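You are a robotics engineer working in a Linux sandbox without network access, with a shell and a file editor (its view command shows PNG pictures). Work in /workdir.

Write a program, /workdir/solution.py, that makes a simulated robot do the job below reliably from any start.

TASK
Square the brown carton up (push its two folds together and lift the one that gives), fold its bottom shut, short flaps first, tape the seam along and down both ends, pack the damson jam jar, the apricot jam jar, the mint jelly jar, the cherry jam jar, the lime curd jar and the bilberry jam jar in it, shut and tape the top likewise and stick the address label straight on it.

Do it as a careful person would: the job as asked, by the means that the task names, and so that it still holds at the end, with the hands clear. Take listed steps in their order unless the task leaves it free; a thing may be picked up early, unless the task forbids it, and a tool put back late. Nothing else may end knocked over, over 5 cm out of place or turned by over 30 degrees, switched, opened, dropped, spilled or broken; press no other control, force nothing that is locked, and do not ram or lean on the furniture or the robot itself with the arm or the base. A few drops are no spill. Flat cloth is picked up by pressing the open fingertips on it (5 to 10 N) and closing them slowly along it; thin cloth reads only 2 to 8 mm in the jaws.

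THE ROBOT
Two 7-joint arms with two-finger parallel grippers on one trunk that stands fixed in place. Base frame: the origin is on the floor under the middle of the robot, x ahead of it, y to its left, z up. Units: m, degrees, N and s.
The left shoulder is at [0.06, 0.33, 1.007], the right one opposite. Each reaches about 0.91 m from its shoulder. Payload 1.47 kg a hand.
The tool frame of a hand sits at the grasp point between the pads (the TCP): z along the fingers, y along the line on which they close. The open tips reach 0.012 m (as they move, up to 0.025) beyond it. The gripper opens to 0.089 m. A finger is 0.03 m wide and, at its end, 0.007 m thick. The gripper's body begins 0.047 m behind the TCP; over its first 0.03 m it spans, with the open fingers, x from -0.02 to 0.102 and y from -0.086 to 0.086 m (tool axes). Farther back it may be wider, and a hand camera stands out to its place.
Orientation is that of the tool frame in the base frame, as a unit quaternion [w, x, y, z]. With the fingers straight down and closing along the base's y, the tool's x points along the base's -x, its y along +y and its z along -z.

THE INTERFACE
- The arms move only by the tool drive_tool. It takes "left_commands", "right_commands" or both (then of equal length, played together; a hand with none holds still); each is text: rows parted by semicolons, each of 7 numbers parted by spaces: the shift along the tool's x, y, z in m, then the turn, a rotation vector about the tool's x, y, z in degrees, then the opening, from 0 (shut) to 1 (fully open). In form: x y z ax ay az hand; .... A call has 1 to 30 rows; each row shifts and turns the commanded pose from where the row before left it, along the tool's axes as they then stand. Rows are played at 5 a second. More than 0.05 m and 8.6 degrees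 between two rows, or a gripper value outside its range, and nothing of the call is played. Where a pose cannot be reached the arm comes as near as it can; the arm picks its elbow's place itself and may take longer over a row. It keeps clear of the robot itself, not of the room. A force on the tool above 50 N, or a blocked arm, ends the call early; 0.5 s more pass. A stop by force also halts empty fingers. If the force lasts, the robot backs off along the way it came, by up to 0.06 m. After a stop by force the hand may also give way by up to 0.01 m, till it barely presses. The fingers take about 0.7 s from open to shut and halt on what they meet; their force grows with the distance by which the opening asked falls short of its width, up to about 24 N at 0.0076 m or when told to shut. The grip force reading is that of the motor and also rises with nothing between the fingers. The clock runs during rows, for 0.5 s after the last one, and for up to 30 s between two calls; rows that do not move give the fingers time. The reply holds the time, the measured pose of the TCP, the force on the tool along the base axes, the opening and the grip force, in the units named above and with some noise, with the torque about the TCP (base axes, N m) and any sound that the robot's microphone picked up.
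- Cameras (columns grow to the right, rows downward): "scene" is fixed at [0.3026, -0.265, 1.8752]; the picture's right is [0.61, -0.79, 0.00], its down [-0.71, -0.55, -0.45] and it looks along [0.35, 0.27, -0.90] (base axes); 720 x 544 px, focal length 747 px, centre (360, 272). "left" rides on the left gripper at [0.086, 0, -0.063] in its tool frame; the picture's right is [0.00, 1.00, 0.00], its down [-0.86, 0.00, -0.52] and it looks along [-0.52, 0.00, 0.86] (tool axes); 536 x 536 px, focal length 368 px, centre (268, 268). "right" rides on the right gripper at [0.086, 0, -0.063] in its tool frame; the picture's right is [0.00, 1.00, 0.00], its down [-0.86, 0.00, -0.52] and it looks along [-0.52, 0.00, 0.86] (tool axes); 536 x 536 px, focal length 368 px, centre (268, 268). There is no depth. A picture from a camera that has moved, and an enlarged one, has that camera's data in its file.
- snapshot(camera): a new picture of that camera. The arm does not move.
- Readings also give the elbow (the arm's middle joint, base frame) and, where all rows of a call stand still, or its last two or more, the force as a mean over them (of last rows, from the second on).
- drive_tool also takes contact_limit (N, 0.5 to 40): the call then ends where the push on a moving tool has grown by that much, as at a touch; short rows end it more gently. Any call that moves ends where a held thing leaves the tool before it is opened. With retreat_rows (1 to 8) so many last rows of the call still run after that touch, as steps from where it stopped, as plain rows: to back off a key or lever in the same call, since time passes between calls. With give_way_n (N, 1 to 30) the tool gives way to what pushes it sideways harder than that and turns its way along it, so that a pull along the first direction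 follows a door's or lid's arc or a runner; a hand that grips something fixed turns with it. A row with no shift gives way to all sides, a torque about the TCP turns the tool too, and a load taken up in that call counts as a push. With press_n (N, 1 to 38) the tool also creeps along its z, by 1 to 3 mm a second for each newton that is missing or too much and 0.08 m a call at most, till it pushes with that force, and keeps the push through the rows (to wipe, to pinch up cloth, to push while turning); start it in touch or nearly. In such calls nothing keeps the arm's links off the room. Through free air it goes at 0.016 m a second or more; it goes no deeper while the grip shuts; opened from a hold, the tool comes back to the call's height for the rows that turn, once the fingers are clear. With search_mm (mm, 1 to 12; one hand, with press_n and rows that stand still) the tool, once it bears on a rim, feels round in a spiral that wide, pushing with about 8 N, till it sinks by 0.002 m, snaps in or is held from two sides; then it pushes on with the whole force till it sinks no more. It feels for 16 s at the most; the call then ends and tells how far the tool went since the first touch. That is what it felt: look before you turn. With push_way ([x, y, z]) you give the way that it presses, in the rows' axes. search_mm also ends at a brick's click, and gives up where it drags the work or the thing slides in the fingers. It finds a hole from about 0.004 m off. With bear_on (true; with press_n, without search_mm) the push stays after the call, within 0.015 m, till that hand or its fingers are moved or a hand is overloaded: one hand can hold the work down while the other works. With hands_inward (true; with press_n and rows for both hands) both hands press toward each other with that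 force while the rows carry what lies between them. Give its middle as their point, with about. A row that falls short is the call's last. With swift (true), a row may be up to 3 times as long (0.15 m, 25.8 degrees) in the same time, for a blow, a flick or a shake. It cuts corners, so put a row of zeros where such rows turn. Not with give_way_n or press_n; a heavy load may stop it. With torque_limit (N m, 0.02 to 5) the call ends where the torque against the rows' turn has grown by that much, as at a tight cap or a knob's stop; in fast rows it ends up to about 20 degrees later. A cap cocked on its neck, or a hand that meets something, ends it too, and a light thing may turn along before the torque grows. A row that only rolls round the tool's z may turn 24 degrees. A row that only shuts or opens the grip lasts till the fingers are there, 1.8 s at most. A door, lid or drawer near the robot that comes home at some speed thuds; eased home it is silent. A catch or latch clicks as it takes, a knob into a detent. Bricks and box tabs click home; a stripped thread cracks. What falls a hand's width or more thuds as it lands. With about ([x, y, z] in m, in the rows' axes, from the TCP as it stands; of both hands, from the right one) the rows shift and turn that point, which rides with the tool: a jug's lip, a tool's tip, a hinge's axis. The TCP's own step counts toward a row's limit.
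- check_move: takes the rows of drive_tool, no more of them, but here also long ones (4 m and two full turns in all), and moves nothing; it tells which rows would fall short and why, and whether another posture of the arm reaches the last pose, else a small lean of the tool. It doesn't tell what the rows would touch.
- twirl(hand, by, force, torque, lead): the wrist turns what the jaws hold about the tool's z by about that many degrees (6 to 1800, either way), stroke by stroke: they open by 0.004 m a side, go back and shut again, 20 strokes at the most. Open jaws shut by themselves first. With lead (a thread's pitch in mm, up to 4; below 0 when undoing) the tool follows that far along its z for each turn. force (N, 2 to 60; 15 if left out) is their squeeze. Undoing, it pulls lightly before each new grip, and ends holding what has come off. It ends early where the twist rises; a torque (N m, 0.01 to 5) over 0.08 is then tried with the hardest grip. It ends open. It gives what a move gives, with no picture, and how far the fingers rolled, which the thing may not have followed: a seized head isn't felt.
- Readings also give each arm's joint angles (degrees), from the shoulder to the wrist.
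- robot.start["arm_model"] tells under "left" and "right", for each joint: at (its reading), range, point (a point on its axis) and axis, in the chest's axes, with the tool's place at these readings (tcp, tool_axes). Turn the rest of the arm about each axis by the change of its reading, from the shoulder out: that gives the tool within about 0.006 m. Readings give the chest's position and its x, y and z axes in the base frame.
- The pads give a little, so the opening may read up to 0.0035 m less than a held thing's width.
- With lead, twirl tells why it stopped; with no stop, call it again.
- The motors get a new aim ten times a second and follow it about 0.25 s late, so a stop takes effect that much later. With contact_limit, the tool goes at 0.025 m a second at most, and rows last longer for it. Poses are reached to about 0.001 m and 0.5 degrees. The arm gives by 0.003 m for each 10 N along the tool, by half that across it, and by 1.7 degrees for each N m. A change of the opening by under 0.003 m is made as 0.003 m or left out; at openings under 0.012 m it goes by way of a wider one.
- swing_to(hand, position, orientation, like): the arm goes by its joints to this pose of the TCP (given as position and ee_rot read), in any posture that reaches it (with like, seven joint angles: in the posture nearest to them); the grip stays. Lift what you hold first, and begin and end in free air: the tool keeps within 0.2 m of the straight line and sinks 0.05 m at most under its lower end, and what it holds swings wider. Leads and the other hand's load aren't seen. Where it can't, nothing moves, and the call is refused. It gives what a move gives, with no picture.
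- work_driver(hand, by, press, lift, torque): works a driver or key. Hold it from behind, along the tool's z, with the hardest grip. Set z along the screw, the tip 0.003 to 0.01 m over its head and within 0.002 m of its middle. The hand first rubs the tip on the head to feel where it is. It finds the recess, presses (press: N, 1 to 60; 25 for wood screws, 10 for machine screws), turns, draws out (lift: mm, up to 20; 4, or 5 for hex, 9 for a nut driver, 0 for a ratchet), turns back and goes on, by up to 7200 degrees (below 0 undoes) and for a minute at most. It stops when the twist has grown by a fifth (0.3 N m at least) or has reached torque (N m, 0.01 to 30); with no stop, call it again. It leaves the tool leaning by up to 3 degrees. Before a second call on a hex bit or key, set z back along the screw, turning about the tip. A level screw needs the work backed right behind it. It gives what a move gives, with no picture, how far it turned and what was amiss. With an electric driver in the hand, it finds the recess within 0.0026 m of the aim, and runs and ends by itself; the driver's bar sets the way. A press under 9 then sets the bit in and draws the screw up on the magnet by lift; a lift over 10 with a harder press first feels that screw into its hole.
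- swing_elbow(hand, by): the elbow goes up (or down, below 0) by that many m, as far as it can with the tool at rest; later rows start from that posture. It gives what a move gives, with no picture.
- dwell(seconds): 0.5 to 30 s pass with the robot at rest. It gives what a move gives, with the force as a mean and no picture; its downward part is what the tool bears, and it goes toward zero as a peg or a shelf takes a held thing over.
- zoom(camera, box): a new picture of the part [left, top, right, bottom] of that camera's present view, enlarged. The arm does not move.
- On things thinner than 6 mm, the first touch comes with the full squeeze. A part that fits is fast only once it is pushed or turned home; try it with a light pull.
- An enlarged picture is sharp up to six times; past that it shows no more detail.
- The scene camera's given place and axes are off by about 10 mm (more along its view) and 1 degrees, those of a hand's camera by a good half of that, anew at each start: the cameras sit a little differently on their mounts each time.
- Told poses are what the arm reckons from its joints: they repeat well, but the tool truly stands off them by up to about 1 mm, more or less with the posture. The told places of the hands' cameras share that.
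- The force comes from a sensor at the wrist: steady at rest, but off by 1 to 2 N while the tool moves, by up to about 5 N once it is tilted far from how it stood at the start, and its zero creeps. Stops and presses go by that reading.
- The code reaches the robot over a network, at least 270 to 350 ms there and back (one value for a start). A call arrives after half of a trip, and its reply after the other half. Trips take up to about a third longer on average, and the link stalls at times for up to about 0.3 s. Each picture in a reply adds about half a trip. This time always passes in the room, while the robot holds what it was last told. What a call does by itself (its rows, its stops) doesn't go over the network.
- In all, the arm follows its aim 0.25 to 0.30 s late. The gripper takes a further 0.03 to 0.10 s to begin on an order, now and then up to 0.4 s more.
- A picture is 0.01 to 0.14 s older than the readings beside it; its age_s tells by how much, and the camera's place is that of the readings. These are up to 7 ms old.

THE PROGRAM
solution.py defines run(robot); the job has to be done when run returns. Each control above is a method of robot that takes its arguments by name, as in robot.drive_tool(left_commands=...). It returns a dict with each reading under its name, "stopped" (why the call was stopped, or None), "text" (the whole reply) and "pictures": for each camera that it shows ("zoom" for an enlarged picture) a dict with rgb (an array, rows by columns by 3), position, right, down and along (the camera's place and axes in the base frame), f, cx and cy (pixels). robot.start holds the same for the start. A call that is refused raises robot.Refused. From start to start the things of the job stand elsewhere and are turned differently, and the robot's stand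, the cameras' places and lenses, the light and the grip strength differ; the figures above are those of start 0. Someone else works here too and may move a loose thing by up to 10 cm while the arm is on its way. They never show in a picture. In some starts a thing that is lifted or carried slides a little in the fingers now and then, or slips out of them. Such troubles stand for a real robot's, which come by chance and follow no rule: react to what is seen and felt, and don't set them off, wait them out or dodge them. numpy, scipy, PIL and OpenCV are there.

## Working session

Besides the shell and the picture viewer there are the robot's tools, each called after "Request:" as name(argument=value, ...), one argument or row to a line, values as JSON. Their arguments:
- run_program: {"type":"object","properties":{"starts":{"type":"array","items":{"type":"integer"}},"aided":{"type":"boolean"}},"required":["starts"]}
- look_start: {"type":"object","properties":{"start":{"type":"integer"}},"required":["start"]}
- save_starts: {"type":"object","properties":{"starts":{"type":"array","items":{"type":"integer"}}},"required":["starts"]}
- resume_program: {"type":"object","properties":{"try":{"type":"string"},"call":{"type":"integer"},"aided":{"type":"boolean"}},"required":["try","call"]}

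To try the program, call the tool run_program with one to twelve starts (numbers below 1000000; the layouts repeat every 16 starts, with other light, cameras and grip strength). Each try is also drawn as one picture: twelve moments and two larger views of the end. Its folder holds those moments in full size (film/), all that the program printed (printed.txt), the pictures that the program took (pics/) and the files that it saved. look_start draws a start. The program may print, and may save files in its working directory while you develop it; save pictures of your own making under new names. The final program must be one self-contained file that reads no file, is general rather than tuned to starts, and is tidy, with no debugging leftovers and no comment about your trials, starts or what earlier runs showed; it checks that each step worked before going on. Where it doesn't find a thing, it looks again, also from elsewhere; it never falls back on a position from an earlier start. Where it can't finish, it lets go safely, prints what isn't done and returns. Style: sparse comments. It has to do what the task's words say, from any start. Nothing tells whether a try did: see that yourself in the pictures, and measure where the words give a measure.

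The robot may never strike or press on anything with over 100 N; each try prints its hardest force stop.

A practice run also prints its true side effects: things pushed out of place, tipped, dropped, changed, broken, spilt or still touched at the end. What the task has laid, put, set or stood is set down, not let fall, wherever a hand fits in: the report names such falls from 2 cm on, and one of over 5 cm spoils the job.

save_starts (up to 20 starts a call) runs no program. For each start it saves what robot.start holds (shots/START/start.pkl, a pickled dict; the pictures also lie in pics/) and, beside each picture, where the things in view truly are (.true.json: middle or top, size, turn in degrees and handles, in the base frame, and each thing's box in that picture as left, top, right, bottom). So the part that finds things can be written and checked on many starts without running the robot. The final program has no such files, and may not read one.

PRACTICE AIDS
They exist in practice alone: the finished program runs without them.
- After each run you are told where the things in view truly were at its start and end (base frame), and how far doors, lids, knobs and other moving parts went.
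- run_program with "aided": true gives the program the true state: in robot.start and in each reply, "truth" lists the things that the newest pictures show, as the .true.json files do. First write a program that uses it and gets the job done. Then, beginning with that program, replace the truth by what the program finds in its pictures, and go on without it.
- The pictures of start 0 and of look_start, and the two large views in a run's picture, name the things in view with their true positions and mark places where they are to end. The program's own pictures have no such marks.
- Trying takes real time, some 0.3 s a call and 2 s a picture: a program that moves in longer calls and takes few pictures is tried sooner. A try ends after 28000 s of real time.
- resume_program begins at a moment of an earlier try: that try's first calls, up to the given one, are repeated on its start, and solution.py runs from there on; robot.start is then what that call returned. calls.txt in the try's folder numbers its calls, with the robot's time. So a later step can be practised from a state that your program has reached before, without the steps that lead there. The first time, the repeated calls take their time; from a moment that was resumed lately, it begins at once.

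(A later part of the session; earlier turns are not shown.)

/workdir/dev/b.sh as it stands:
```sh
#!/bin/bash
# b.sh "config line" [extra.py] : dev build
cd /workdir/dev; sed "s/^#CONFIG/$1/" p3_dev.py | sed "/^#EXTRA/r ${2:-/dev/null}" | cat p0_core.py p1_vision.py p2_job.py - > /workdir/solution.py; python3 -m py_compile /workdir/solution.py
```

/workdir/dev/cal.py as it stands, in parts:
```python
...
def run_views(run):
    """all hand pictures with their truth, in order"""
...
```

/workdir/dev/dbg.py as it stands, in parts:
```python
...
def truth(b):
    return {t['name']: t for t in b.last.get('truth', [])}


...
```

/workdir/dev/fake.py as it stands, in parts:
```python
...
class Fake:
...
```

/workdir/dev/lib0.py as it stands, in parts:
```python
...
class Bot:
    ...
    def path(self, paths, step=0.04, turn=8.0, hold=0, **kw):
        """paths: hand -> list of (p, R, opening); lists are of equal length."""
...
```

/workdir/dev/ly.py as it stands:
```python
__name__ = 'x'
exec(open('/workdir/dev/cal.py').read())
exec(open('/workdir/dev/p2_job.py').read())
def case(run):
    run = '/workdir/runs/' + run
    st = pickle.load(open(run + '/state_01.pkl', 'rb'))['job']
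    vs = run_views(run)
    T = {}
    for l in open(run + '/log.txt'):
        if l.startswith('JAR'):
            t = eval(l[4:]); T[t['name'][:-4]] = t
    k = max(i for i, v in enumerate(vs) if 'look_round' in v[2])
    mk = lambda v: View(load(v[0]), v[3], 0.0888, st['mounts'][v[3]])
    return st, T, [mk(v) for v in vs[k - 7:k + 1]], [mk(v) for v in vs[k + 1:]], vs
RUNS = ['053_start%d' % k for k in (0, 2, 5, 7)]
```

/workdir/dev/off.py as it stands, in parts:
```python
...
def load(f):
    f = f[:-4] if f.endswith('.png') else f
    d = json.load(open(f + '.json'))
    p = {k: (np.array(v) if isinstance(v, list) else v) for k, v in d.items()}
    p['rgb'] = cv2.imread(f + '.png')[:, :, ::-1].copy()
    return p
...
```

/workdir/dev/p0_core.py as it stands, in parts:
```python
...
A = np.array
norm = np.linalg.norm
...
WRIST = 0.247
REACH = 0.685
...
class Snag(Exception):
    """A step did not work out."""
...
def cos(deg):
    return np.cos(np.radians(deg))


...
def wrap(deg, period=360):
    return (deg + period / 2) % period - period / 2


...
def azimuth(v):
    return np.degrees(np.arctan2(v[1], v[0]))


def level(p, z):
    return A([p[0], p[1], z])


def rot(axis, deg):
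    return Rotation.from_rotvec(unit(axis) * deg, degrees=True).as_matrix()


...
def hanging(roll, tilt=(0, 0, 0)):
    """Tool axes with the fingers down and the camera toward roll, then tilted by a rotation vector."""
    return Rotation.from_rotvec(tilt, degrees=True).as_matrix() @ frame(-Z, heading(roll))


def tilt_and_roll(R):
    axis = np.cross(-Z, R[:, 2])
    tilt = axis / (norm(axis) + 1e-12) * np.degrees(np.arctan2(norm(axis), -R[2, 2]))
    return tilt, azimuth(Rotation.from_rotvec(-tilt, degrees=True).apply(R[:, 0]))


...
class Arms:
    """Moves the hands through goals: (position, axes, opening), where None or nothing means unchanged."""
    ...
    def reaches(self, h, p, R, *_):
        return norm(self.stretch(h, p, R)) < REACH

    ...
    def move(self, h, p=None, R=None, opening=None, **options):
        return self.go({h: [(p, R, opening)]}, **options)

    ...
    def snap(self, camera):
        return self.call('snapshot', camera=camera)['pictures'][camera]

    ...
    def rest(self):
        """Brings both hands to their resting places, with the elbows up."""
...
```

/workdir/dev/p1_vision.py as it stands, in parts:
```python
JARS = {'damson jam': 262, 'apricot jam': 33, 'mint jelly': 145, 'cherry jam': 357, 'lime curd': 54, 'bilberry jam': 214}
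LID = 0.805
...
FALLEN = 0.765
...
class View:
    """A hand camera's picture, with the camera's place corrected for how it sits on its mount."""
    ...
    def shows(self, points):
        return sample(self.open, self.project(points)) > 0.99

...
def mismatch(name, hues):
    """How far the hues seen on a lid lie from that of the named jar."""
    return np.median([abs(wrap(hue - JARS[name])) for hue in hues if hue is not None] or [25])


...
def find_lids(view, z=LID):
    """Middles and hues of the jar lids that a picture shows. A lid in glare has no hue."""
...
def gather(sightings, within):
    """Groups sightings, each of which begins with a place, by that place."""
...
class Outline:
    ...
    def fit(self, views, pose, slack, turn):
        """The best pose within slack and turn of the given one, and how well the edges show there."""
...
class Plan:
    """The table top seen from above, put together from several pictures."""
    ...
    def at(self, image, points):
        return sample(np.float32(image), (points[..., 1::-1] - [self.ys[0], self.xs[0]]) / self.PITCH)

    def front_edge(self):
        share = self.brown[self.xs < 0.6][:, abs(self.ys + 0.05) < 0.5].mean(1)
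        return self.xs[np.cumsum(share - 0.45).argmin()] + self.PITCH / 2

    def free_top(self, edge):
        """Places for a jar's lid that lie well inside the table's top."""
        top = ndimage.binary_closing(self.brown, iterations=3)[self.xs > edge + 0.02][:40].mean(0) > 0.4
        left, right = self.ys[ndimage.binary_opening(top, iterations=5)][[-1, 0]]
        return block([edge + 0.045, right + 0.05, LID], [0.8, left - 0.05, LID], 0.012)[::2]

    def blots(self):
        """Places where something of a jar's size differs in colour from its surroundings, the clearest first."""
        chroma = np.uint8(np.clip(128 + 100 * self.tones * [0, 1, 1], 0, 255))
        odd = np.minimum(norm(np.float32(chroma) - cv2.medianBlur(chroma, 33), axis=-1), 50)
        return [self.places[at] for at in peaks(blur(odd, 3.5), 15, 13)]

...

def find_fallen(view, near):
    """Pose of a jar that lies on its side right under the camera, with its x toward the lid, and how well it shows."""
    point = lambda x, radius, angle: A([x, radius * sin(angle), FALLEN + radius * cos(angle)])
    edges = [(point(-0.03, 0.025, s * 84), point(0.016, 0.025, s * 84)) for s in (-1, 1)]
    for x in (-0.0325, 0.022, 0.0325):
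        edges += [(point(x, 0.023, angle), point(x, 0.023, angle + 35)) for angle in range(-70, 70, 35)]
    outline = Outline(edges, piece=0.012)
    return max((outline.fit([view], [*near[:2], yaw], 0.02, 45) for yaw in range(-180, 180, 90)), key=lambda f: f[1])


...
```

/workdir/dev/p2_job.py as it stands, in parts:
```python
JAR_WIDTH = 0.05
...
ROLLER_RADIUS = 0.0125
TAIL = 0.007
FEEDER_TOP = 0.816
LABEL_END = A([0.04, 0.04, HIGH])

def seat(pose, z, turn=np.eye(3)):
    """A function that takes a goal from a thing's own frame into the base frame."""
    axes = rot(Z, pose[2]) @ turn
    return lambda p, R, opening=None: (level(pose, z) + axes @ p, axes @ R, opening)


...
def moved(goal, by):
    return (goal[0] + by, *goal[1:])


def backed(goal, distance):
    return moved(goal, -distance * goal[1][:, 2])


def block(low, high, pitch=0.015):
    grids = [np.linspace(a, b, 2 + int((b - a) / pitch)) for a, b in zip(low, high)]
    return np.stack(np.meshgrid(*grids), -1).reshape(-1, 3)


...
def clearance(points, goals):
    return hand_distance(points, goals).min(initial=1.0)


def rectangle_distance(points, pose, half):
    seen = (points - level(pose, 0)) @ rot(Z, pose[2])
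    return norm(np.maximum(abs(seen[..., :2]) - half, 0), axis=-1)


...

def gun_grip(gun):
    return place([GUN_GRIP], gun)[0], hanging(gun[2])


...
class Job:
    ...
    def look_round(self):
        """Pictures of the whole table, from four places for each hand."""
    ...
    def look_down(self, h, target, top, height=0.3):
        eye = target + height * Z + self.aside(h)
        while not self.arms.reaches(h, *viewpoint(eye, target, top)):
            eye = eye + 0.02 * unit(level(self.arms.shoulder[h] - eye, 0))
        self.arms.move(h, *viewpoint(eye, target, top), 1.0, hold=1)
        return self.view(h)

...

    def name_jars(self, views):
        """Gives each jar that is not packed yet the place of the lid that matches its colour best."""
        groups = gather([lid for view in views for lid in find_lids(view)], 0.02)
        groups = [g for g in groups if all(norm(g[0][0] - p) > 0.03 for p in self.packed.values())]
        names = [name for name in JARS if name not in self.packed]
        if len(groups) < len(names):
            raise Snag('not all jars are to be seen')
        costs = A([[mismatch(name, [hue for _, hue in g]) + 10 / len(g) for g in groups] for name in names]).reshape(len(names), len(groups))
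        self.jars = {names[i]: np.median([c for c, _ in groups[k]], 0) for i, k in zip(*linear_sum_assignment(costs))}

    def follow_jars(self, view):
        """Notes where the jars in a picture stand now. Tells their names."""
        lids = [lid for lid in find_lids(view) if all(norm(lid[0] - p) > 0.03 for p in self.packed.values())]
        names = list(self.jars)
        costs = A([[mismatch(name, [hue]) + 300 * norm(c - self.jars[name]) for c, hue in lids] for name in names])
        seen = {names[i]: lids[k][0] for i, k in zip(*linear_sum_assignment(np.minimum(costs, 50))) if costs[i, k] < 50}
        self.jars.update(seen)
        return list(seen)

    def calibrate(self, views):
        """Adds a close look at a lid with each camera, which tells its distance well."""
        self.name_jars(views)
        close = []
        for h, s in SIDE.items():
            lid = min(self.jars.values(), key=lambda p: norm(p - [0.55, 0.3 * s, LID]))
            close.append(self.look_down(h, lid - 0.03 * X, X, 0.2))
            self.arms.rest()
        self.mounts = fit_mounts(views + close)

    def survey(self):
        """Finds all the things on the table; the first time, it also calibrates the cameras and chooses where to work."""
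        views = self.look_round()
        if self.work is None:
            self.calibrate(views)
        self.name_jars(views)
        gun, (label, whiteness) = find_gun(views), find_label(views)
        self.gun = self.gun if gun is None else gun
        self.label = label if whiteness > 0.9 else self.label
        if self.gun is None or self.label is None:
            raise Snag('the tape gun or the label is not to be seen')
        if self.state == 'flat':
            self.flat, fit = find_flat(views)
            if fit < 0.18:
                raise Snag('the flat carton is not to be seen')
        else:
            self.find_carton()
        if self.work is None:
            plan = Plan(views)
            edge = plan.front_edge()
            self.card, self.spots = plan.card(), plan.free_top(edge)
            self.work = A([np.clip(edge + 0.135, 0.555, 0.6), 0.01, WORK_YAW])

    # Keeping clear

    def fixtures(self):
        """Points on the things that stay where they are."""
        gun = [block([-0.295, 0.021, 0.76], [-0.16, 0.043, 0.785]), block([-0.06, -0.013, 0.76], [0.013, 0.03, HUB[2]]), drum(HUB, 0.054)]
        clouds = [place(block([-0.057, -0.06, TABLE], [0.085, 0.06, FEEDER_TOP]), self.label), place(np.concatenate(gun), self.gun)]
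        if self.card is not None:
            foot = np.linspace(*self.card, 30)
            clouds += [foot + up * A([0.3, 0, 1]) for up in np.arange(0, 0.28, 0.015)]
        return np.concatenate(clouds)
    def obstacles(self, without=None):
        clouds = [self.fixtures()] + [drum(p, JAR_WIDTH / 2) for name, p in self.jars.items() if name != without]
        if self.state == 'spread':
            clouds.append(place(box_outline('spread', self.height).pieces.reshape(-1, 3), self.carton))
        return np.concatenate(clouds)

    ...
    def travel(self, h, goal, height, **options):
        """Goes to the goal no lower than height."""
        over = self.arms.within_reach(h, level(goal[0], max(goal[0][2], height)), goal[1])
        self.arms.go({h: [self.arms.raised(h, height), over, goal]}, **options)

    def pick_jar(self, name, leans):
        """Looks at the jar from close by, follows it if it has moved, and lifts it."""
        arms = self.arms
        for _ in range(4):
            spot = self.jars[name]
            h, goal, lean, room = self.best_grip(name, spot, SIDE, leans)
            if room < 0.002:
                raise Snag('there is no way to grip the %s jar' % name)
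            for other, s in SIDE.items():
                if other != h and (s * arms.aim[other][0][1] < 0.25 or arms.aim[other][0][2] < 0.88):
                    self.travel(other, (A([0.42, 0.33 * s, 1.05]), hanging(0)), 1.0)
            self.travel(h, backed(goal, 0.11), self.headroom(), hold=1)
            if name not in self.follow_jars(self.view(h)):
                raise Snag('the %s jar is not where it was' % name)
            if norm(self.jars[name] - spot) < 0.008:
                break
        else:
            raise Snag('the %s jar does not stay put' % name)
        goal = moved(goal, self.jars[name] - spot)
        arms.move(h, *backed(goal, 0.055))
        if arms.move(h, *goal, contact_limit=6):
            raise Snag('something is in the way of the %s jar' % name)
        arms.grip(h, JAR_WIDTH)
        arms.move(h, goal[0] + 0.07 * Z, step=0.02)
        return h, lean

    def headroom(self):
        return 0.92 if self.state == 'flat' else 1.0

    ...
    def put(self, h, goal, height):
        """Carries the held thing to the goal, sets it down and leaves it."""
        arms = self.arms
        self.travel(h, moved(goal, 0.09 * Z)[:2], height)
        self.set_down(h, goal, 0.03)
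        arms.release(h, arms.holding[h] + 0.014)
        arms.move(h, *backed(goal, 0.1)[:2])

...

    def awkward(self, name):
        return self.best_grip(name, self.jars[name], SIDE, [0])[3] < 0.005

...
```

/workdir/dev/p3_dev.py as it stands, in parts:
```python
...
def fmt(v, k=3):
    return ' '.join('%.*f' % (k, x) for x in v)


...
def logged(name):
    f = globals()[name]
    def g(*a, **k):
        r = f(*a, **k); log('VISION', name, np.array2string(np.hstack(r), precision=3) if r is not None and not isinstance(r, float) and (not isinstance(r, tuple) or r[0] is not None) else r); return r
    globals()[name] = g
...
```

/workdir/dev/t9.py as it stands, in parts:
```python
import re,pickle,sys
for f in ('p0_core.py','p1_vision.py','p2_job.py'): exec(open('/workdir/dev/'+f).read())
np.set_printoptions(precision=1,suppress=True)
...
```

View /workdir/tmp/a.png

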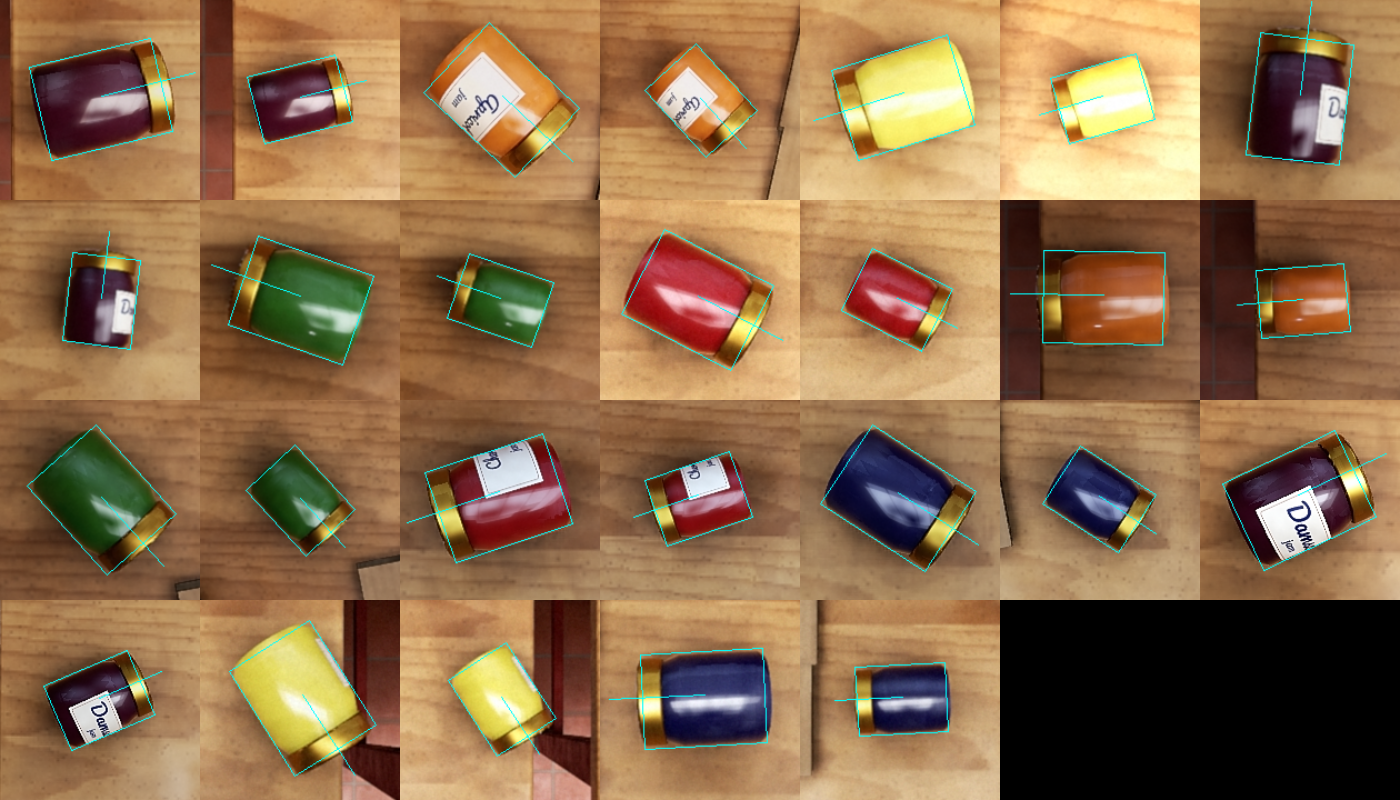

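```bash
cd /workdir/dev; python3 - <<'EOF'
s = open('p1_vision.py').read()
s = s.replace('''def find_fallen(view, near):
    """Pose of a jar that lies on its side right under the camera, with its x toward the lid, and how well it shows."""''', '''def find_fallen(views, near):
    """Pose of a jar that lies on its side, with its x toward the lid, and how well it shows."""''').replace("outline.fit([view], [*near[:2], yaw]", "outline.fit(views, [*near[:2], yaw]")
old = s[s.index("        top = ndimage.binary_closing(self.brown"):s.index("        return block([edge")]
s = s.replace(old, '''        beyond = self.ys[self.brown[self.xs > edge + 0.02][:90].mean(0) < 0.3]
        left, right = beyond[beyond > 0.4].min(initial=0.8), beyond[beyond < -0.4].max(initial=-0.8)
''')
open('p1_vision.py', 'w').write(s)
EOF
cat > ly3.py <<'EOF'
exec(open('/workdir/dev/ly.py').read())
for run in sorted(glob.glob('/workdir/runs/05[0-2]_*')) + sorted(glob.glob('/workdir/runs/04[349]_*')):
    try:
        st = pickle.load(open(run + '/state_01.pkl', 'rb'))['job']
    except Exception: continue
    vs = run_views(run)[:8]
    plan = Plan([View(load(v[0]), v[3], 0.0888, st['mounts'][v[3]]) for v in vs])
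    e = plan.front_edge(); sp = plan.free_top(e)
    print(os.path.basename(run), 'edge %.3f' % e, 'new %.3f %.3f w %.3f' % (sp[:, 1].min(), sp[:, 1].max(), np.ptp(sp[:, 1])), 'old %.3f %.3f' % (st['spots'][:, 1].min(), st['spots'][:, 1].max()), 'gun %.2f' % st['gun'][1])
EOF
python3 ly3.py
cat > ly2.py <<'EOF'
exec(open('/workdir/dev/ly.py').read())
for run in RUNS:
    st, T, wide, close, vs = case(run)
    L = [t for t in T.values() if t.get('tilt', 0) > 45 and t['centre'][2] > 0.74]
    job = Job.__new__(Job); job.__dict__.update(st)
    job.jars = {n: level(t['centre'], LID) for n, t in T.items() if t.get('tilt', 0) < 45}
    print(run, 'lids', [(np.mean([c for c, _ in g], 0)[:2].round(2).tolist(), len(g)) for g in gather([l for v in wide for l in find_lids(v)], 0.02)], len(job.jars))
    plan = Plan(wide); job.spots = plan.free_top(plan.front_edge())
    B = A(Plan(wide, 0.775).blots())
    room = KDTree(job.obstacles()[:, :2]).query(B[:, :2])[0]
    on = KDTree(job.spots[:, :2]).query(B[:, :2])[0]
    for b, r, o in zip(B, room, on):
        d = min(norm((b - t['centre'])[:2]) for t in L)
        t0 = time.time()
        if r > 0.015 and o < 0.05: print('   ', b[:2], 'fit %.2f' % find_fallen(wide, b)[1], 'JAR %.3f' % d if d < 0.04 else '', '%.1fs' % (time.time() - t0))
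EOF
python3 ly2.py
```

```text
050_start11 edge 0.414 new -0.574 0.674 w 1.248 old -0.738 0.670 gun -0.38
050_start13 edge 0.362 new -0.626 0.630 w 1.256 old -0.738 0.622 gun -0.43
050_start14 edge 0.466 new -0.678 0.578 w 1.256 old -0.674 0.574 gun -0.48
050_start15 edge 0.366 new -0.726 0.526 w 1.252 old -0.722 0.522 gun -0.53
050_start28 edge 0.414 new -0.630 0.626 w 1.256 old -0.738 0.622 gun -0.43
050_start55 edge 0.414 new -0.630 0.626 w 1.256 old -0.738 0.622 gun -0.44
051_start10 edge 0.414 new -0.678 0.574 w 1.252 old -0.674 0.570 gun -0.48
051_start11 edge 0.414 new -0.574 0.678 w 1.252 old -0.738 0.674 gun -0.38
051_start13 edge 0.362 new -0.626 0.630 w 1.256 old -0.738 0.622 gun -0.43
051_start28 edge 0.414 new -0.630 0.626 w 1.256 old -0.738 0.622 gun -0.43
051_start52 edge 0.462 new -0.726 0.526 w 1.252 old -0.722 0.522 gun -0.53
051_start55 edge 0.414 new -0.626 0.626 w 1.252 old -0.738 0.622 gun -0.44
052_start100 edge 0.462 new -0.726 0.526 w 1.252 old -0.722 0.522 gun -0.53
052_start101 edge 0.362 new -0.626 0.626 w 1.252 old -0.738 0.622 gun -0.43
052_start102 edge 0.414 new -0.674 0.578 w 1.252 old -0.670 0.574 gun -0.48
052_start103 edge 0.414 new -0.626 0.626 w 1.252 old -0.738 0.622 gun -0.43
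052_start104 edge 0.362 new -0.682 0.578 w 1.260 old -0.674 0.574 gun -0.48
052_start105 edge 0.366 new -0.678 0.574 w 1.252 old -0.674 0.570 gun -0.48
052_start106 edge 0.414 new -0.678 0.578 w 1.256 old -0.674 0.574 gun -0.48
052_start107 edge 0.414 new -0.574 0.678 w 1.252 old -0.738 0.674 gun -0.38
043_start32 edge 0.462 new -0.626 0.626 w 1.252 old -0.606 0.618 gun -0.43
043_start33 edge 0.314 new -0.362 0.626 w 0.988 old -0.598 0.610 gun -0.43
043_start34 edge 0.414 new -0.630 0.526 w 1.156 old -0.602 0.522 gun -0.53
043_start35 edge 0.366 new -0.518 0.478 w 0.996 old -0.610 0.474 gun -0.58
044_start49 edge 0.314 new -0.626 0.626 w 1.252 old -0.738 0.622 gun -0.43
044_start52 edge 0.462 new -0.726 0.530 w 1.256 old -0.722 0.526 gun -0.53
044_start53 edge 0.366 new -0.626 0.626 w 1.252 old -0.738 0.622 gun -0.43
044_start54 edge 0.414 new -0.674 0.574 w 1.248 old -0.670 0.570 gun -0.48
044_start55 edge 0.414 new -0.630 0.626 w 1.256 old -0.738 0.622 gun -0.44
044_start56 edge 0.366 new -0.678 0.574 w 1.252 old -0.674 0.570 gun -0.48
049_start10 edge 0.414 new -0.678 0.574 w 1.252 old -0.674 0.570 gun -0.48
049_start52 edge 0.462 new -0.726 0.530 w 1.256 old -0.722 0.526 gun -0.53
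049_start55 edge 0.414 new -0.630 0.626 w 1.256 old -0.738 0.622 gun -0.44
049_start9 edge 0.362 new -0.678 0.578 w 1.256 old -0.674 0.574 gun -0.48
053_start0 lids [([0.8, 0.27], 3), ([0.88, -0.23], 3)] 2
    [0.584 0.628] fit 0.88 JAR 0.008 0.2s
    [ 0.748 -0.676] fit 0.72  0.1s
    [0.656 0.284] fit 0.78 JAR 0.008 0.3s
    [0.748 0.672] fit 0.62  0.1s
    [ 0.62 -0.5 ] fit 0.62 JAR 0.009 0.3s
    [0.492 0.64 ] fit 0.40  0.1s
053_start2 lids [([0.72, 0.16], 2), ([0.78, -0.32], 3), ([0.78, -0.02], 3)] 3
    [0.66  0.456] fit 0.85 JAR 0.007 0.3s
    [ 0.544 -0.768] fit 0.63  0.1s
    [0.504 0.456] fit 0.82 JAR 0.003 0.3s
    [ 0.504 -0.588] fit 0.87 JAR 0.019 0.3s
    [ 0.724 -0.768] fit 0.60  0.1s
    [ 0.644 -0.768] fit 0.60  0.1s
    [0.776 0.572] fit 0.41  0.2s
    [0.444 0.532] fit 0.37  0.2s
    [ 0.444 -0.548] fit 0.53  0.3s
    [ 0.42  -0.052] fit 0.44  0.1s
053_start5 lids [([0.75, 0.08], 3)] 1
    [0.668 0.276] fit 0.86 JAR 0.004 0.3s
    [ 0.464 -0.28 ] fit 0.89 JAR 0.008 0.3s
    [ 0.568 -0.564] fit 0.86 JAR 0.007 0.3s
    [0.52  0.648] fit 0.79 JAR 0.014 0.1s
    [0.74  0.672] fit 0.50  0.1s
    [0.528 0.604] fit 0.79 JAR 0.032 0.2s
    [ 0.364 -0.092] fit 0.44  0.1s
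    [0.392 0.64 ] fit 0.47  0.1s
    [0.38  0.432] fit 0.43  0.1s
053_start7 lids [([0.76, 0.26], 3), ([0.78, 0.16], 2), ([0.78, -0.22], 3)] 3
    [0.496 0.6  ] fit 0.87 JAR 0.006 0.3s
    [ 0.524 -0.276] fit 0.85 JAR 0.005 0.3s
    [ 0.668 -0.676] fit 0.71  0.1s
    [ 0.764 -0.676] fit 0.63  0.1s
    [ 0.816 -0.676] fit 0.72  0.1s
    [ 0.536 -0.632] fit 0.77 JAR 0.018 0.2s
    [0.752 0.672] fit 0.57  0.1s
    [ 0.412 -0.048] fit 0.41  0.1s
```

```bash
cd /workdir/dev; python3 - <<'EOF'
s = open('p2_job.py').read()
old = s[s.index("    def name_jars(self, views):"):s.index("    def follow_jars(self, view):")]
new = '''    def name_jars(self, views):
        """Gives each jar that is not packed yet the place of the lid that matches its colour best. Tells whether all have one."""
        groups = gather([lid for view in views for lid in find_lids(view)], 0.02)
        groups = [g for g in groups if all(norm(g[0][0] - p) > 0.03 for p in self.packed.values())]
        names = [name for name in JARS if name not in self.packed]
        costs = A([[mismatch(name, [hue for _, hue in g]) + 10 / len(g) for g in groups] for name in names]).reshape(len(names), len(groups))
        self.jars = {names[i]: np.median([c for c, _ in groups[k]], 0) for i, k in zip(*linear_sum_assignment(costs))}
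        return len(self.jars) == len(names)

'''
s = s.replace(old, new)
s = s.replace('''        self.name_jars(views)
        close = []''', '''        if not self.name_jars(views):
            raise Snag('not all jars are to be seen')
        close = []''')
s = s.replace('''    def survey(self):
        """Finds all the things on the table; the first time, it also calibrates the cameras and chooses where to work."""
        views = self.look_round()
        if self.work is None:
            self.calibrate(views)
        self.name_jars(views)
''', '''    def find_things(self, views):
        """Finds all but the jars; the first time, it also calibrates the cameras and chooses where to work."""
        if self.work is None:
            self.calibrate(views)
''')
s = s.replace('''    # Keeping clear
''', '''    def find_fallen_jar(self, views):
        """Takes close looks at the places where a jar may lie on its side."""
        blots = A(Plan(views, FALLEN + 0.01).blots())
        distance = lambda points: KDTree(points[:, :2]).query(blots[:, :2])[0]
        fits = [find_fallen(views, p) for p in blots[(distance(self.obstacles()) > 0.015) & (distance(self.spots) < 0.06)]]
        for near, _ in sorted(fits, key=lambda f: -f[1])[:4]:
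            view = self.look_down('left' if near[1] > 0 else 'right', level(near, FALLEN) - 0.02 * X, X, 0.26)
            self.arms.rest()
            pose, fit = find_fallen([view], near)
            if fit > 0.68 and all(norm((lid - near)[:2]) > 0.04 for lid, _ in find_lids(view)):
                return pose
        raise Snag('not all jars are to be seen')

    def survey(self):
        """Finds all the things on the table, and stands up a jar that has fallen over."""
        for _ in range(ROUNDS):
            views = self.look_round()
            self.find_things(views)
            if self.name_jars(views):
                return
            self.stand_jar(self.find_fallen_jar(views))
        raise Snag('a jar does not stay upright')

    # Keeping clear
''')
s = s.replace('''    def awkward(self, name):''', '''    def fallen_room(self, h, goal, others):
        """How much room the hand and its wrist have on the way to the goal."""
        p, R, _ = goal
        stretch = self.arms.stretch(h, p, R)
        if not self.arms.reaches(h, *backed(goal, 0.1)) or not 0.27 < norm(stretch) < REACH or abs(wrap(tilt_and_roll(R)[1] - azimuth(stretch))) > 135:
            return -1
        return min(clearance(others, [backed(goal, d) for d in (0, 0.05, 0.1)]), norm(others - p + WRIST * R[:, 2], axis=1).min() - 0.1)

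    def stand_jar(self, jar):
        """Stands a fallen jar up. If the hand has no room to lean over its lid, it lays it where there is."""
        arms, others = self.arms, self.obstacles()
        choices = [(min(self.fallen_room(h, seat(jar, FALLEN)(*grip), others), 0.012) + 0.009 * rights + 0.005 * SIDE[h] * jar[1], h, grip, rights)
                   for h in SIDE for grip, rights in fallen_grips()]
        _, h, grip, rights = max(choices, key=lambda c: c[0])
        goal = seat(jar, FALLEN)(*grip)
        if self.fallen_room(h, goal, others) < 0.002:
            raise Snag('there is no way to grip the fallen jar')
        room = KDTree(others[:, :2]).query(self.spots[:, :2])[0]
        inside = (self.spots[:, :2] > self.spots[:, :2].min(0) + 0.03).all(1) & (self.spots[:, 1] < self.spots[:, 1].max() - 0.03)
        merit = np.minimum(room, 0.1) - 0.08 * norm(self.spots - level(jar, LID), axis=1) - ~inside
        needs = [grip] if rights else [grip, fallen_grips()[0][0]]
        for spot in self.spots[np.argsort(-merit)[:400:4]]:
            seats = [seat([*spot[:2], yaw], LID - 0.0325, rot(Y, -90)) if rights else seat([*spot[:2], yaw], FALLEN) for yaw in range(0, 360, 30)]
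            seats = [at for at in seats if min(self.fallen_room(h, at(*need), others) for need in needs) > 0.012]
            if seats:
                self.travel(h, backed(goal, 0.1), self.headroom())
                self.take_jar(h, goal)
                return self.put(h, max((at(*grip) for at in seats), key=lambda g: g[1][:, 0] @ (g[0] - arms.shoulder[h])), self.headroom())
        raise Snag('there is no free place for the fallen jar')

    def awkward(self, name):''')
s = s.replace('''        goal = moved(goal, self.jars[name] - spot)
        arms.move(h, *backed(goal, 0.055))
        if arms.move(h, *goal, contact_limit=6):
            raise Snag('something is in the way of the %s jar' % name)
        arms.grip(h, JAR_WIDTH)
        arms.move(h, goal[0] + 0.07 * Z, step=0.02)
        return h, lean
''', '''        self.take_jar(h, moved(goal, self.jars[name] - spot))
        return h, lean

    def take_jar(self, h, goal):
        self.arms.move(h, *backed(goal, 0.055))
        if self.arms.move(h, *goal, contact_limit=6):
            raise Snag('something is in the way of a jar')
        self.arms.grip(h, JAR_WIDTH)
        self.arms.move(h, goal[0] + 0.07 * Z, step=0.02)
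''')
s = s.replace('''def gun_grip(gun):''', '''def fallen_grips():
    """Grips across a fallen jar, and whether the hand leans over the lid far enough to stand the jar up."""
    ways = [(30, 0, True), (20, 0, True), (50, 180, True), (0, 0, False), (0, 180, False), (-35, 0, False), (25, 180, False)]
    return [((A([0.012 * np.sign(lean), 0, 0.006]), rot(Y, lean) @ hanging(roll), opening), rights)
            for lean, roll, rights in ways for opening in (0.9, 0.7)]


def gun_grip(gun):''')
s = s.replace("range(ROUNDS)", "range(ROUNDS)").replace("TAIL = 0.007\n", "TAIL = 0.007\nROUNDS = 5\n")
open('p2_job.py', 'w').write(s)
EOF
cat > ly4.py <<'EOF'
exec(open('/workdir/dev/ly.py').read())
exec(open('/workdir/dev/fake.py').read().split("print(hanging")[1].split('\n', 1)[1].split('Arms.grip')[0])
import traceback, collections
def grip(self, h, w): self.holding[h] = 0.001
Arms.grip = grip
rng = np.random.default_rng(0)
res = collections.Counter()
for f in sorted(glob.glob('/workdir/runs/052_*/state_1[2-5].pkl'))[::2] + sorted(glob.glob('/workdir/runs/052_*/state_01.pkl')):
    job = Job(Fake()); job.__dict__.update(pickle.load(open(f, 'rb'))['job'])
    job.spots = job.spots[abs(job.spots[:, 1] - job.gun[1] - 0.43) < 0.63]
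    name = list(job.jars)[0]; del job.jars[name]
    room = KDTree(job.obstacles()[:, :2]).query(job.spots[:, :2])[0]
    ok = job.spots[(room > 0.035) & (job.spots[:, 0] < 0.72) & (rectangle_distance(job.spots, job.work, (0.13, 0.1)) > 0.03)]
    for p in ok[rng.choice(len(ok), 6)]:
        jar = np.r_[p[:2], rng.uniform(-180, 180)]
        got = []
        job.put = lambda h, goal, height: got.append((h, goal))
        job.take_jar = lambda h, goal: got.append(goal)
        job.travel = lambda *a: None
        t0 = time.time()
        try:
            job.stand_jar(jar)
            (h, g), g0 = got[1], got[0]
            r = 'stand' if g[0][2] > 0.78 else 'lay'
            txt = '%s pick lean %.0f o %.1f -> %s lean %.0f cam %.0f' % (h, norm(tilt_and_roll(g0[1])[0]), g0[2], g[0][:2].round(2), norm(tilt_and_roll(g[1])[0]), tilt_and_roll(g[1])[1])
        except Snag as e: r, txt = str(e), ''
        res[r] += 1
        if r not in ('stand', 'lay') or rng.random() < 0.12: print(f[14:], jar.round(2), r, txt, '%.1fs' % (time.time() - t0))
print(res)
EOF
python3 ly4.py
```

```text
052_start101/state_12.pkl [  0.63   0.37 140.22] there is no way to grip the fallen jar  0.0s
052_start101/state_12.pkl [ 0.57 -0.56 33.95] there is no way to grip the fallen jar  0.0s
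052_start101/state_14.pkl [  0.5   -0.2  135.53] lay right pick lean 35 o 0.9 -> [ 0.48 -0.25] lean 35 cam 0 0.2s
052_start102/state_12.pkl [   0.49    0.39 -108.54] stand left pick lean 30 o 0.9 -> [0.49 0.45] lean 60 cam -30 0.0s
052_start102/state_12.pkl [ 0.65 -0.32 28.92] there is no way to grip the fallen jar  0.0s
052_start102/state_12.pkl [  0.61   0.22 -48.56] there is no way to grip the fallen jar  0.0s
052_start102/state_14.pkl [ 0.59  0.43 -0.04] there is no way to grip the fallen jar  0.0s
052_start102/state_14.pkl [ 0.58 -0.18 -0.93] there is no way to grip the fallen jar  0.0s
052_start103/state_12.pkl [  0.6   -0.59 155.54] there is no way to grip the fallen jar  0.0s
052_start103/state_12.pkl [   0.68   -0.17 -138.62] there is no way to grip the fallen jar  0.0s
052_start103/state_12.pkl [  0.53   0.48 168.45] stand left pick lean 50 o 0.9 -> [0.5  0.52] lean 40 cam 60 0.0s
052_start103/state_14.pkl [ 0.6  0.2 -7.2] there is no way to grip the fallen jar  0.0s
052_start103/state_14.pkl [  0.56  -0.21 152.47] there is no way to grip the fallen jar  0.0s
052_start103/state_14.pkl [   0.72    0.51 -165.42] there is no way to grip the fallen jar  0.0s
052_start104/state_12.pkl [ 0.7   0.47 78.92] lay left pick lean 0 o 0.9 -> [0.7  0.48] lean 0 cam 120 0.0s
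052_start104/state_12.pkl [  0.69  -0.58 154.48] there is no way to grip the fallen jar  0.0s
052_start104/state_12.pkl [   0.48   -0.17 -155.99] there is no way to grip the fallen jar  0.0s
052_start104/state_14.pkl [ 0.43  0.17 19.47] there is no way to grip the fallen jar  0.0s
052_start105/state_12.pkl [   0.67    0.45 -127.63] there is no way to grip the fallen jar  0.0s
052_start105/state_12.pkl [  0.48   0.21 -33.66] there is no way to grip the fallen jar  0.0s
052_start105/state_12.pkl [  0.45   0.28 147.59] lay left pick lean 0 o 0.9 -> [0.62 0.5 ] lean 0 cam -30 0.0s
052_start106/state_13.pkl [  0.62  -0.61 159.77] there is no way to grip the fallen jar  0.0s
052_start106/state_13.pkl [   0.68   -0.63 -158.59] there is no way to grip the fallen jar  0.0s
052_start106/state_15.pkl [  0.66   0.42 112.44] there is no way to grip the fallen jar  0.0s
052_start107/state_13.pkl [ 0.56 -0.2  89.37] there is no free place for the fallen jar  0.8s
052_start107/state_15.pkl [ 0.65 -0.43 25.7 ] there is no way to grip the fallen jar  0.0s
052_start107/state_15.pkl [   0.64    0.54 -177.69] there is no way to grip the fallen jar  0.0s
052_start100/state_01.pkl [  0.59  -0.14 166.47] stand right pick lean 50 o 0.9 -> [ 0.59 -0.13] lean 40 cam 90 0.0s
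052_start101/state_01.pkl [   0.61    0.2  -134.13] stand left pick lean 30 o 0.9 -> [0.58 0.2 ] lean 60 cam 30 0.0s
052_start103/state_01.pkl [   0.6     0.51 -148.75] there is no way to grip the fallen jar  0.0s
052_start104/state_01.pkl [   0.41    0.46 -139.46] there is no way to grip the fallen jar  0.0s
052_start104/state_01.pkl [  0.47   0.23 -33.5 ] stand left pick lean 20 o 0.7 -> [0.48 0.17] lean 70 cam 0 0.0s
052_start104/state_01.pkl [ 0.72 -0.54 87.98] there is no way to grip the fallen jar  0.0s
052_start105/state_01.pkl [ 0.61 -0.23 25.45] there is no way to grip the fallen jar  0.0s
052_start106/state_01.pkl [   0.53   -0.39 -135.83] there is no way to grip the fallen jar  0.0s
052_start106/state_01.pkl [ 0.49 -0.63 30.  ] stand right pick lean 30 o 0.9 -> [ 0.49 -0.62] lean 60 cam -30 0.0s
Counter({'stand': 60, 'lay': 51, 'there is no way to grip the fallen jar': 26, 'there is no free place for the fallen jar': 1})
```

```bash
cd /workdir/dev; python3 - <<'EOF'
s = open('p2_job.py').read()
old = s[s.index("def fallen_grips():"):s.index("def gun_grip(gun):")]
s = s.replace(old, '''def fallen_grips():
    """Grips across a fallen jar, and whether the hand leans over the lid far enough to stand the jar up."""
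    righting = [(A([0.012, 0, 0.006]), rot(Y, lean) @ hanging(roll)) for lean, roll in ((30, 0), (20, 0), (50, 180))]
    plain = [(R @ [0, 0, -0.012], R) for side in (0, -15, 15) for lean in (0, -20, 20, -40) for roll in (0, 180)
             for R in [rot(X, side) @ rot(Y, lean * cos(roll)) @ hanging(roll)]]
    return [((*grip, 0.75), k < len(righting)) for k, grip in enumerate(righting + plain)]


''')
old = s[s.index("        choices = [(min(self.fallen_room"):s.index("        room = KDTree(others[:, :2]).query(self.spots")]
s = s.replace(old, '''        choices = [(self.fallen_room(h, seat(jar, FALLEN)(*grip), others), h, grip, rights) for h in SIDE for grip, rights in fallen_grips()]
        room, h, grip, rights = max(choices, key=lambda c: (min(c[0], 0.006), c[3], SIDE[c[1]] * jar[1] > 0, min(c[0], 0.012)))
        if room < 0.001:
            raise Snag('there is no way to grip the fallen jar')
        goal = seat(jar, FALLEN)(*grip)
''')
s = s.replace("axis=1).min() - 0.1)", "axis=1).min() - 0.08)")
open('p2_job.py', 'w').write(s)
EOF
sed -i "s/r = 'stand' if g\[0\]\[2\] > 0.78 else 'lay'/r = 'stand' if g[0][2] > 0.783 else 'lay'/; s/rng.random() < 0.12/np.random.random() < 0.05/; s/except Snag as e: r, txt = str(e), ''/except Snag as e: r, txt = str(e), 'room %.3f gun %s label %s carton %s' % (KDTree(job.obstacles()[:, :2]).query(jar[:2])[0], job.gun[:2].round(2), job.label[:2].round(2), job.work[:2].round(2))/" ly4.py; python3 ly4.py
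```

```text
052_start100/state_14.pkl [ 0.53 -0.72 14.93] lay right pick lean 0 o 0.8 -> [ 0.57 -0.39] lean 0 cam 30 0.1s
052_start103/state_12.pkl [   0.72   -0.05 -147.33] there is no way to grip the fallen jar room 0.046 gun [ 0.77 -0.43] label [0.63 0.39] carton [0.56 0.01] 0.0s
052_start104/state_12.pkl [ 0.47 -0.21 43.28] there is no free place for the fallen jar room 0.043 gun [ 0.72 -0.49] label [0.6  0.35] carton [0.56 0.01] 0.4s
052_start105/state_12.pkl [  0.43   0.5  170.15] stand left pick lean 30 o 0.8 -> [0.61 0.53] lean 60 cam -60 0.0s
052_start106/state_13.pkl [  0.53  -0.22 108.68] lay right pick lean 0 o 0.8 -> [ 0.65 -0.27] lean 0 cam -30 0.2s
052_start106/state_13.pkl [  0.62  -0.26 -20.61] lay right pick lean 0 o 0.8 -> [ 0.58 -0.23] lean 0 cam -30 0.4s
052_start106/state_15.pkl [   0.49    0.25 -169.79] there is no way to grip the fallen jar room 0.044 gun [ 0.77 -0.48] label [0.53 0.36] carton [0.56 0.01] 0.0s
052_start106/state_15.pkl [ 0.67  0.31 92.86] there is no way to grip the fallen jar room 0.054 gun [ 0.77 -0.48] label [0.53 0.36] carton [0.56 0.01] 0.0s
052_start106/state_15.pkl [ 0.67 -0.53  4.59] lay right pick lean 25 o 0.8 -> [ 0.67 -0.6 ] lean 25 cam -123 0.1s
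052_start107/state_13.pkl [  0.71  -0.21 -56.05] there is no free place for the fallen jar room 0.066 gun [ 0.77 -0.38] label [0.62 0.43] carton [0.56 0.01] 0.5s
052_start107/state_13.pkl [  0.64   0.33 -86.81] stand left pick lean 30 o 0.8 -> [0.63 0.27] lean 60 cam 0 0.1s
052_start102/state_01.pkl [   0.54   -0.5  -158.59] there is no way to grip the fallen jar room 0.042 gun [ 0.77 -0.48] label [0.65 0.34] carton [0.56 0.01] 0.0s
052_start103/state_01.pkl [  0.65   0.13 -82.86] stand right pick lean 50 o 0.8 -> [0.65 0.13] lean 40 cam -90 0.0s
052_start103/state_01.pkl [  0.69   0.13 130.72] stand left pick lean 50 o 0.8 -> [0.66 0.12] lean 40 cam -120 0.0s
052_start104/state_01.pkl [  0.47  -0.34 165.03] there is no way to grip the fallen jar room 0.040 gun [ 0.72 -0.48] label [0.6  0.35] carton [0.56 0.01] 0.0s
052_start105/state_01.pkl [  0.61  -0.52 -37.6 ] there is no way to grip the fallen jar room 0.040 gun [ 0.72 -0.48] label [0.58 0.34] carton [0.56 0.01] 0.0s
052_start106/state_01.pkl [0.49 0.25 8.44] there is no way to grip the fallen jar room 0.044 gun [ 0.77 -0.48] label [0.53 0.36] carton [0.56 0.01] 0.0s
052_start106/state_01.pkl [   0.68    0.4  -177.69] lay left pick lean 0 o 0.8 -> [0.72 0.4 ] lean 0 cam 90 0.0s
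052_start107/state_01.pkl [  0.56  -0.2  166.47] lay right pick lean 0 o 0.8 -> [ 0.59 -0.15] lean 0 cam -60 0.1s
Counter({'lay': 76, 'stand': 53, 'there is no way to grip the fallen jar': 7, 'there is no free place for the fallen jar': 2})
```

```bash
cd /workdir/dev; python3 - <<'EOF'
s = open('p2_job.py').read()
s = s.replace("for spot in self.spots[np.argsort(-merit)[:400:4]]:", "for spot in self.spots[np.argsort(-merit)[:2000:7]]:")
open('p2_job.py', 'w').write(s)
EOF
python3 ly4.py | tail -1
cat > x5.py <<'EOF'
ROUNDS = 9
logged('find_fallen')
_sj = Job.stand_jar
def stand_jar(self, jar):
    _sj(self, jar); self.arms.snap('scene'); print(fmt(jar, 2), [(n[:4], t['centre'][:2], t['tilt']) for n, t in self.arms.truth.items() if 'jar' in n and norm(A(t['centre'][:2]) - self.arms.aim[max(SIDE, key=lambda h: -self.arms.aim[h][0][2])][0][:2]) < 0.13])
Job.stand_jar = stand_jar
Job.steps = lambda self: [('a', None), ('survey', self.survey)]
Job.attempt = lambda self, step: step()
EOF
./b.sh "LAST=99; RESUME=53" x5.py
```

```text
Counter({'lay': 78, 'stand': 53, 'there is no way to grip the fallen jar': 7})
```

Request:
resume_program(
  try="053_start2",
  call=87,
  aided=true,
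)

```text
start 2: the program ran to its end; ended at 487 s after 147 calls; force stops 0; side effects: damson jam jar was let fall 5 cm into its place; picture: runs/054_start2/film.png
truly, at the start (base frame, m): brown carton middle [0.58, -0.019, 0.742], turned -83.0 degrees; damson jam jar middle [0.491, 0.198, 0.772], turned -54.0 degrees; brown carton inside top [0.536, -0.025, 0.828], turned -83.0 degrees; apricot jam jar middle [0.718, 0.158, 0.772], turned 100.0 degrees; mint jelly jar middle [0.503, 0.285, 0.772], turned 71.0 degrees; cherry jam jar middle [0.586, -0.365, 0.772], turned -97.0 degrees; lime curd jar middle [0.785, -0.027, 0.772], turned -151.0 degrees; bilberry jam jar middle [0.778, -0.318, 0.772], turned -6.0 degrees; address label middle [0.683, 0.281, 0.816], turned -61.0 degrees; brown carton back bottom flap middle [0.507, -0.199, 0.752], turned to 0.0 degrees (shut 90.0, open 0.0); brown carton front bottom flap middle [0.487, -0.03, 0.742], turned to 0.0 degrees (shut 90.0, open 0.0); brown carton left bottom flap middle [0.487, 0.005, 0.749], turned to 0.0 degrees (shut 90.0, open 0.0); brown carton back wall middle [0.6, -0.188, 0.752], turned to 178.0 degrees (shut 90.0, open 0.0); brown carton left wall middle [0.576, 0.016, 0.749], turned to 2.0 degrees (shut 90.0, open 0.0)
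truly, at the end (base frame, m): damson jam jar middle [0.479, 0.459, 0.765], turned -73.0 degrees; brown carton inside top [0.536, -0.025, 0.828], turned -83.0 degrees; apricot jam jar middle [0.718, 0.158, 0.772], turned 100.0 degrees; mint jelly jar middle [0.671, 0.462, 0.772], turned 97.0 degrees; cherry jam jar middle [0.494, -0.614, 0.772], turned 44.0 degrees; lime curd jar middle [0.785, -0.027, 0.772], turned -151.0 degrees; bilberry jam jar middle [0.778, -0.318, 0.772], turned -6.0 degrees; address label middle [0.683, 0.281, 0.816], turned -61.0 degrees; label feeder middle [0.706, 0.294, 0.777], turned -61.0 degrees; brown carton back bottom flap middle [0.507, -0.199, 0.752], turned to 0.0 degrees (shut 90.0, open 0.0); brown carton back wall middle [0.6, -0.188, 0.752], turned to 178.0 degrees (shut 90.0, open 0.0); red tape gun middle [0.629, -0.485, 0.769], turned 0.0 degrees
truly, parts that move: brown carton back bottom flap turns from 90 (shut) to 0 (open) degrees: 0 at the start, 0 to 0 on the way, 0 at the end; brown carton front bottom flap turns from 90 (shut) to 0 (open) degrees: 0 at the start, 0 to 0 on the way, 0 at the end; brown carton left bottom flap turns from 90 (shut) to 0 (open) degrees: 0 at the start, 0 to 0 on the way, 0 at the end; brown carton back wall turns from 90 (shut) to 0 (open) degrees: 178 at the start, 178 to 178 on the way, 178 at the end; brown carton left wall turns from 90 (shut) to 0 (open) degrees: 2 at the start, 2 to 2 on the way, 2 at the end; brown carton back top flap turns from 90 (shut) to 0 (open) degrees: 0 at the start, 0 to 0 on the way, 0 at the end; brown carton left top flap turns from 90 (shut) to 0 (open) degrees: 0 at the start, 0 to 0 on the way, 0 at the end; brown carton front top flap turns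 from 90 (shut) to 0 (open) degrees: 0 at the start, 0 to 0 on the way, 0 at the end
0.50 -0.60 -117.39 [('cher', [0.494, -0.614], 0)]
0.67 0.46 71.41 [('mint', [0.667, 0.462], 90)]
0.67 0.46 -240.74 [('dams', [0.507, 0.457], 90), ('mint', [0.671, 0.462], 0)]
0.51 0.46 -7.00 [('dams', [0.506, 0.46], 90)]
snag 233 a thing slipped out of the left hand
FAILED step 1 survey Slip('a thing slipped out of the left hand') call 233
```

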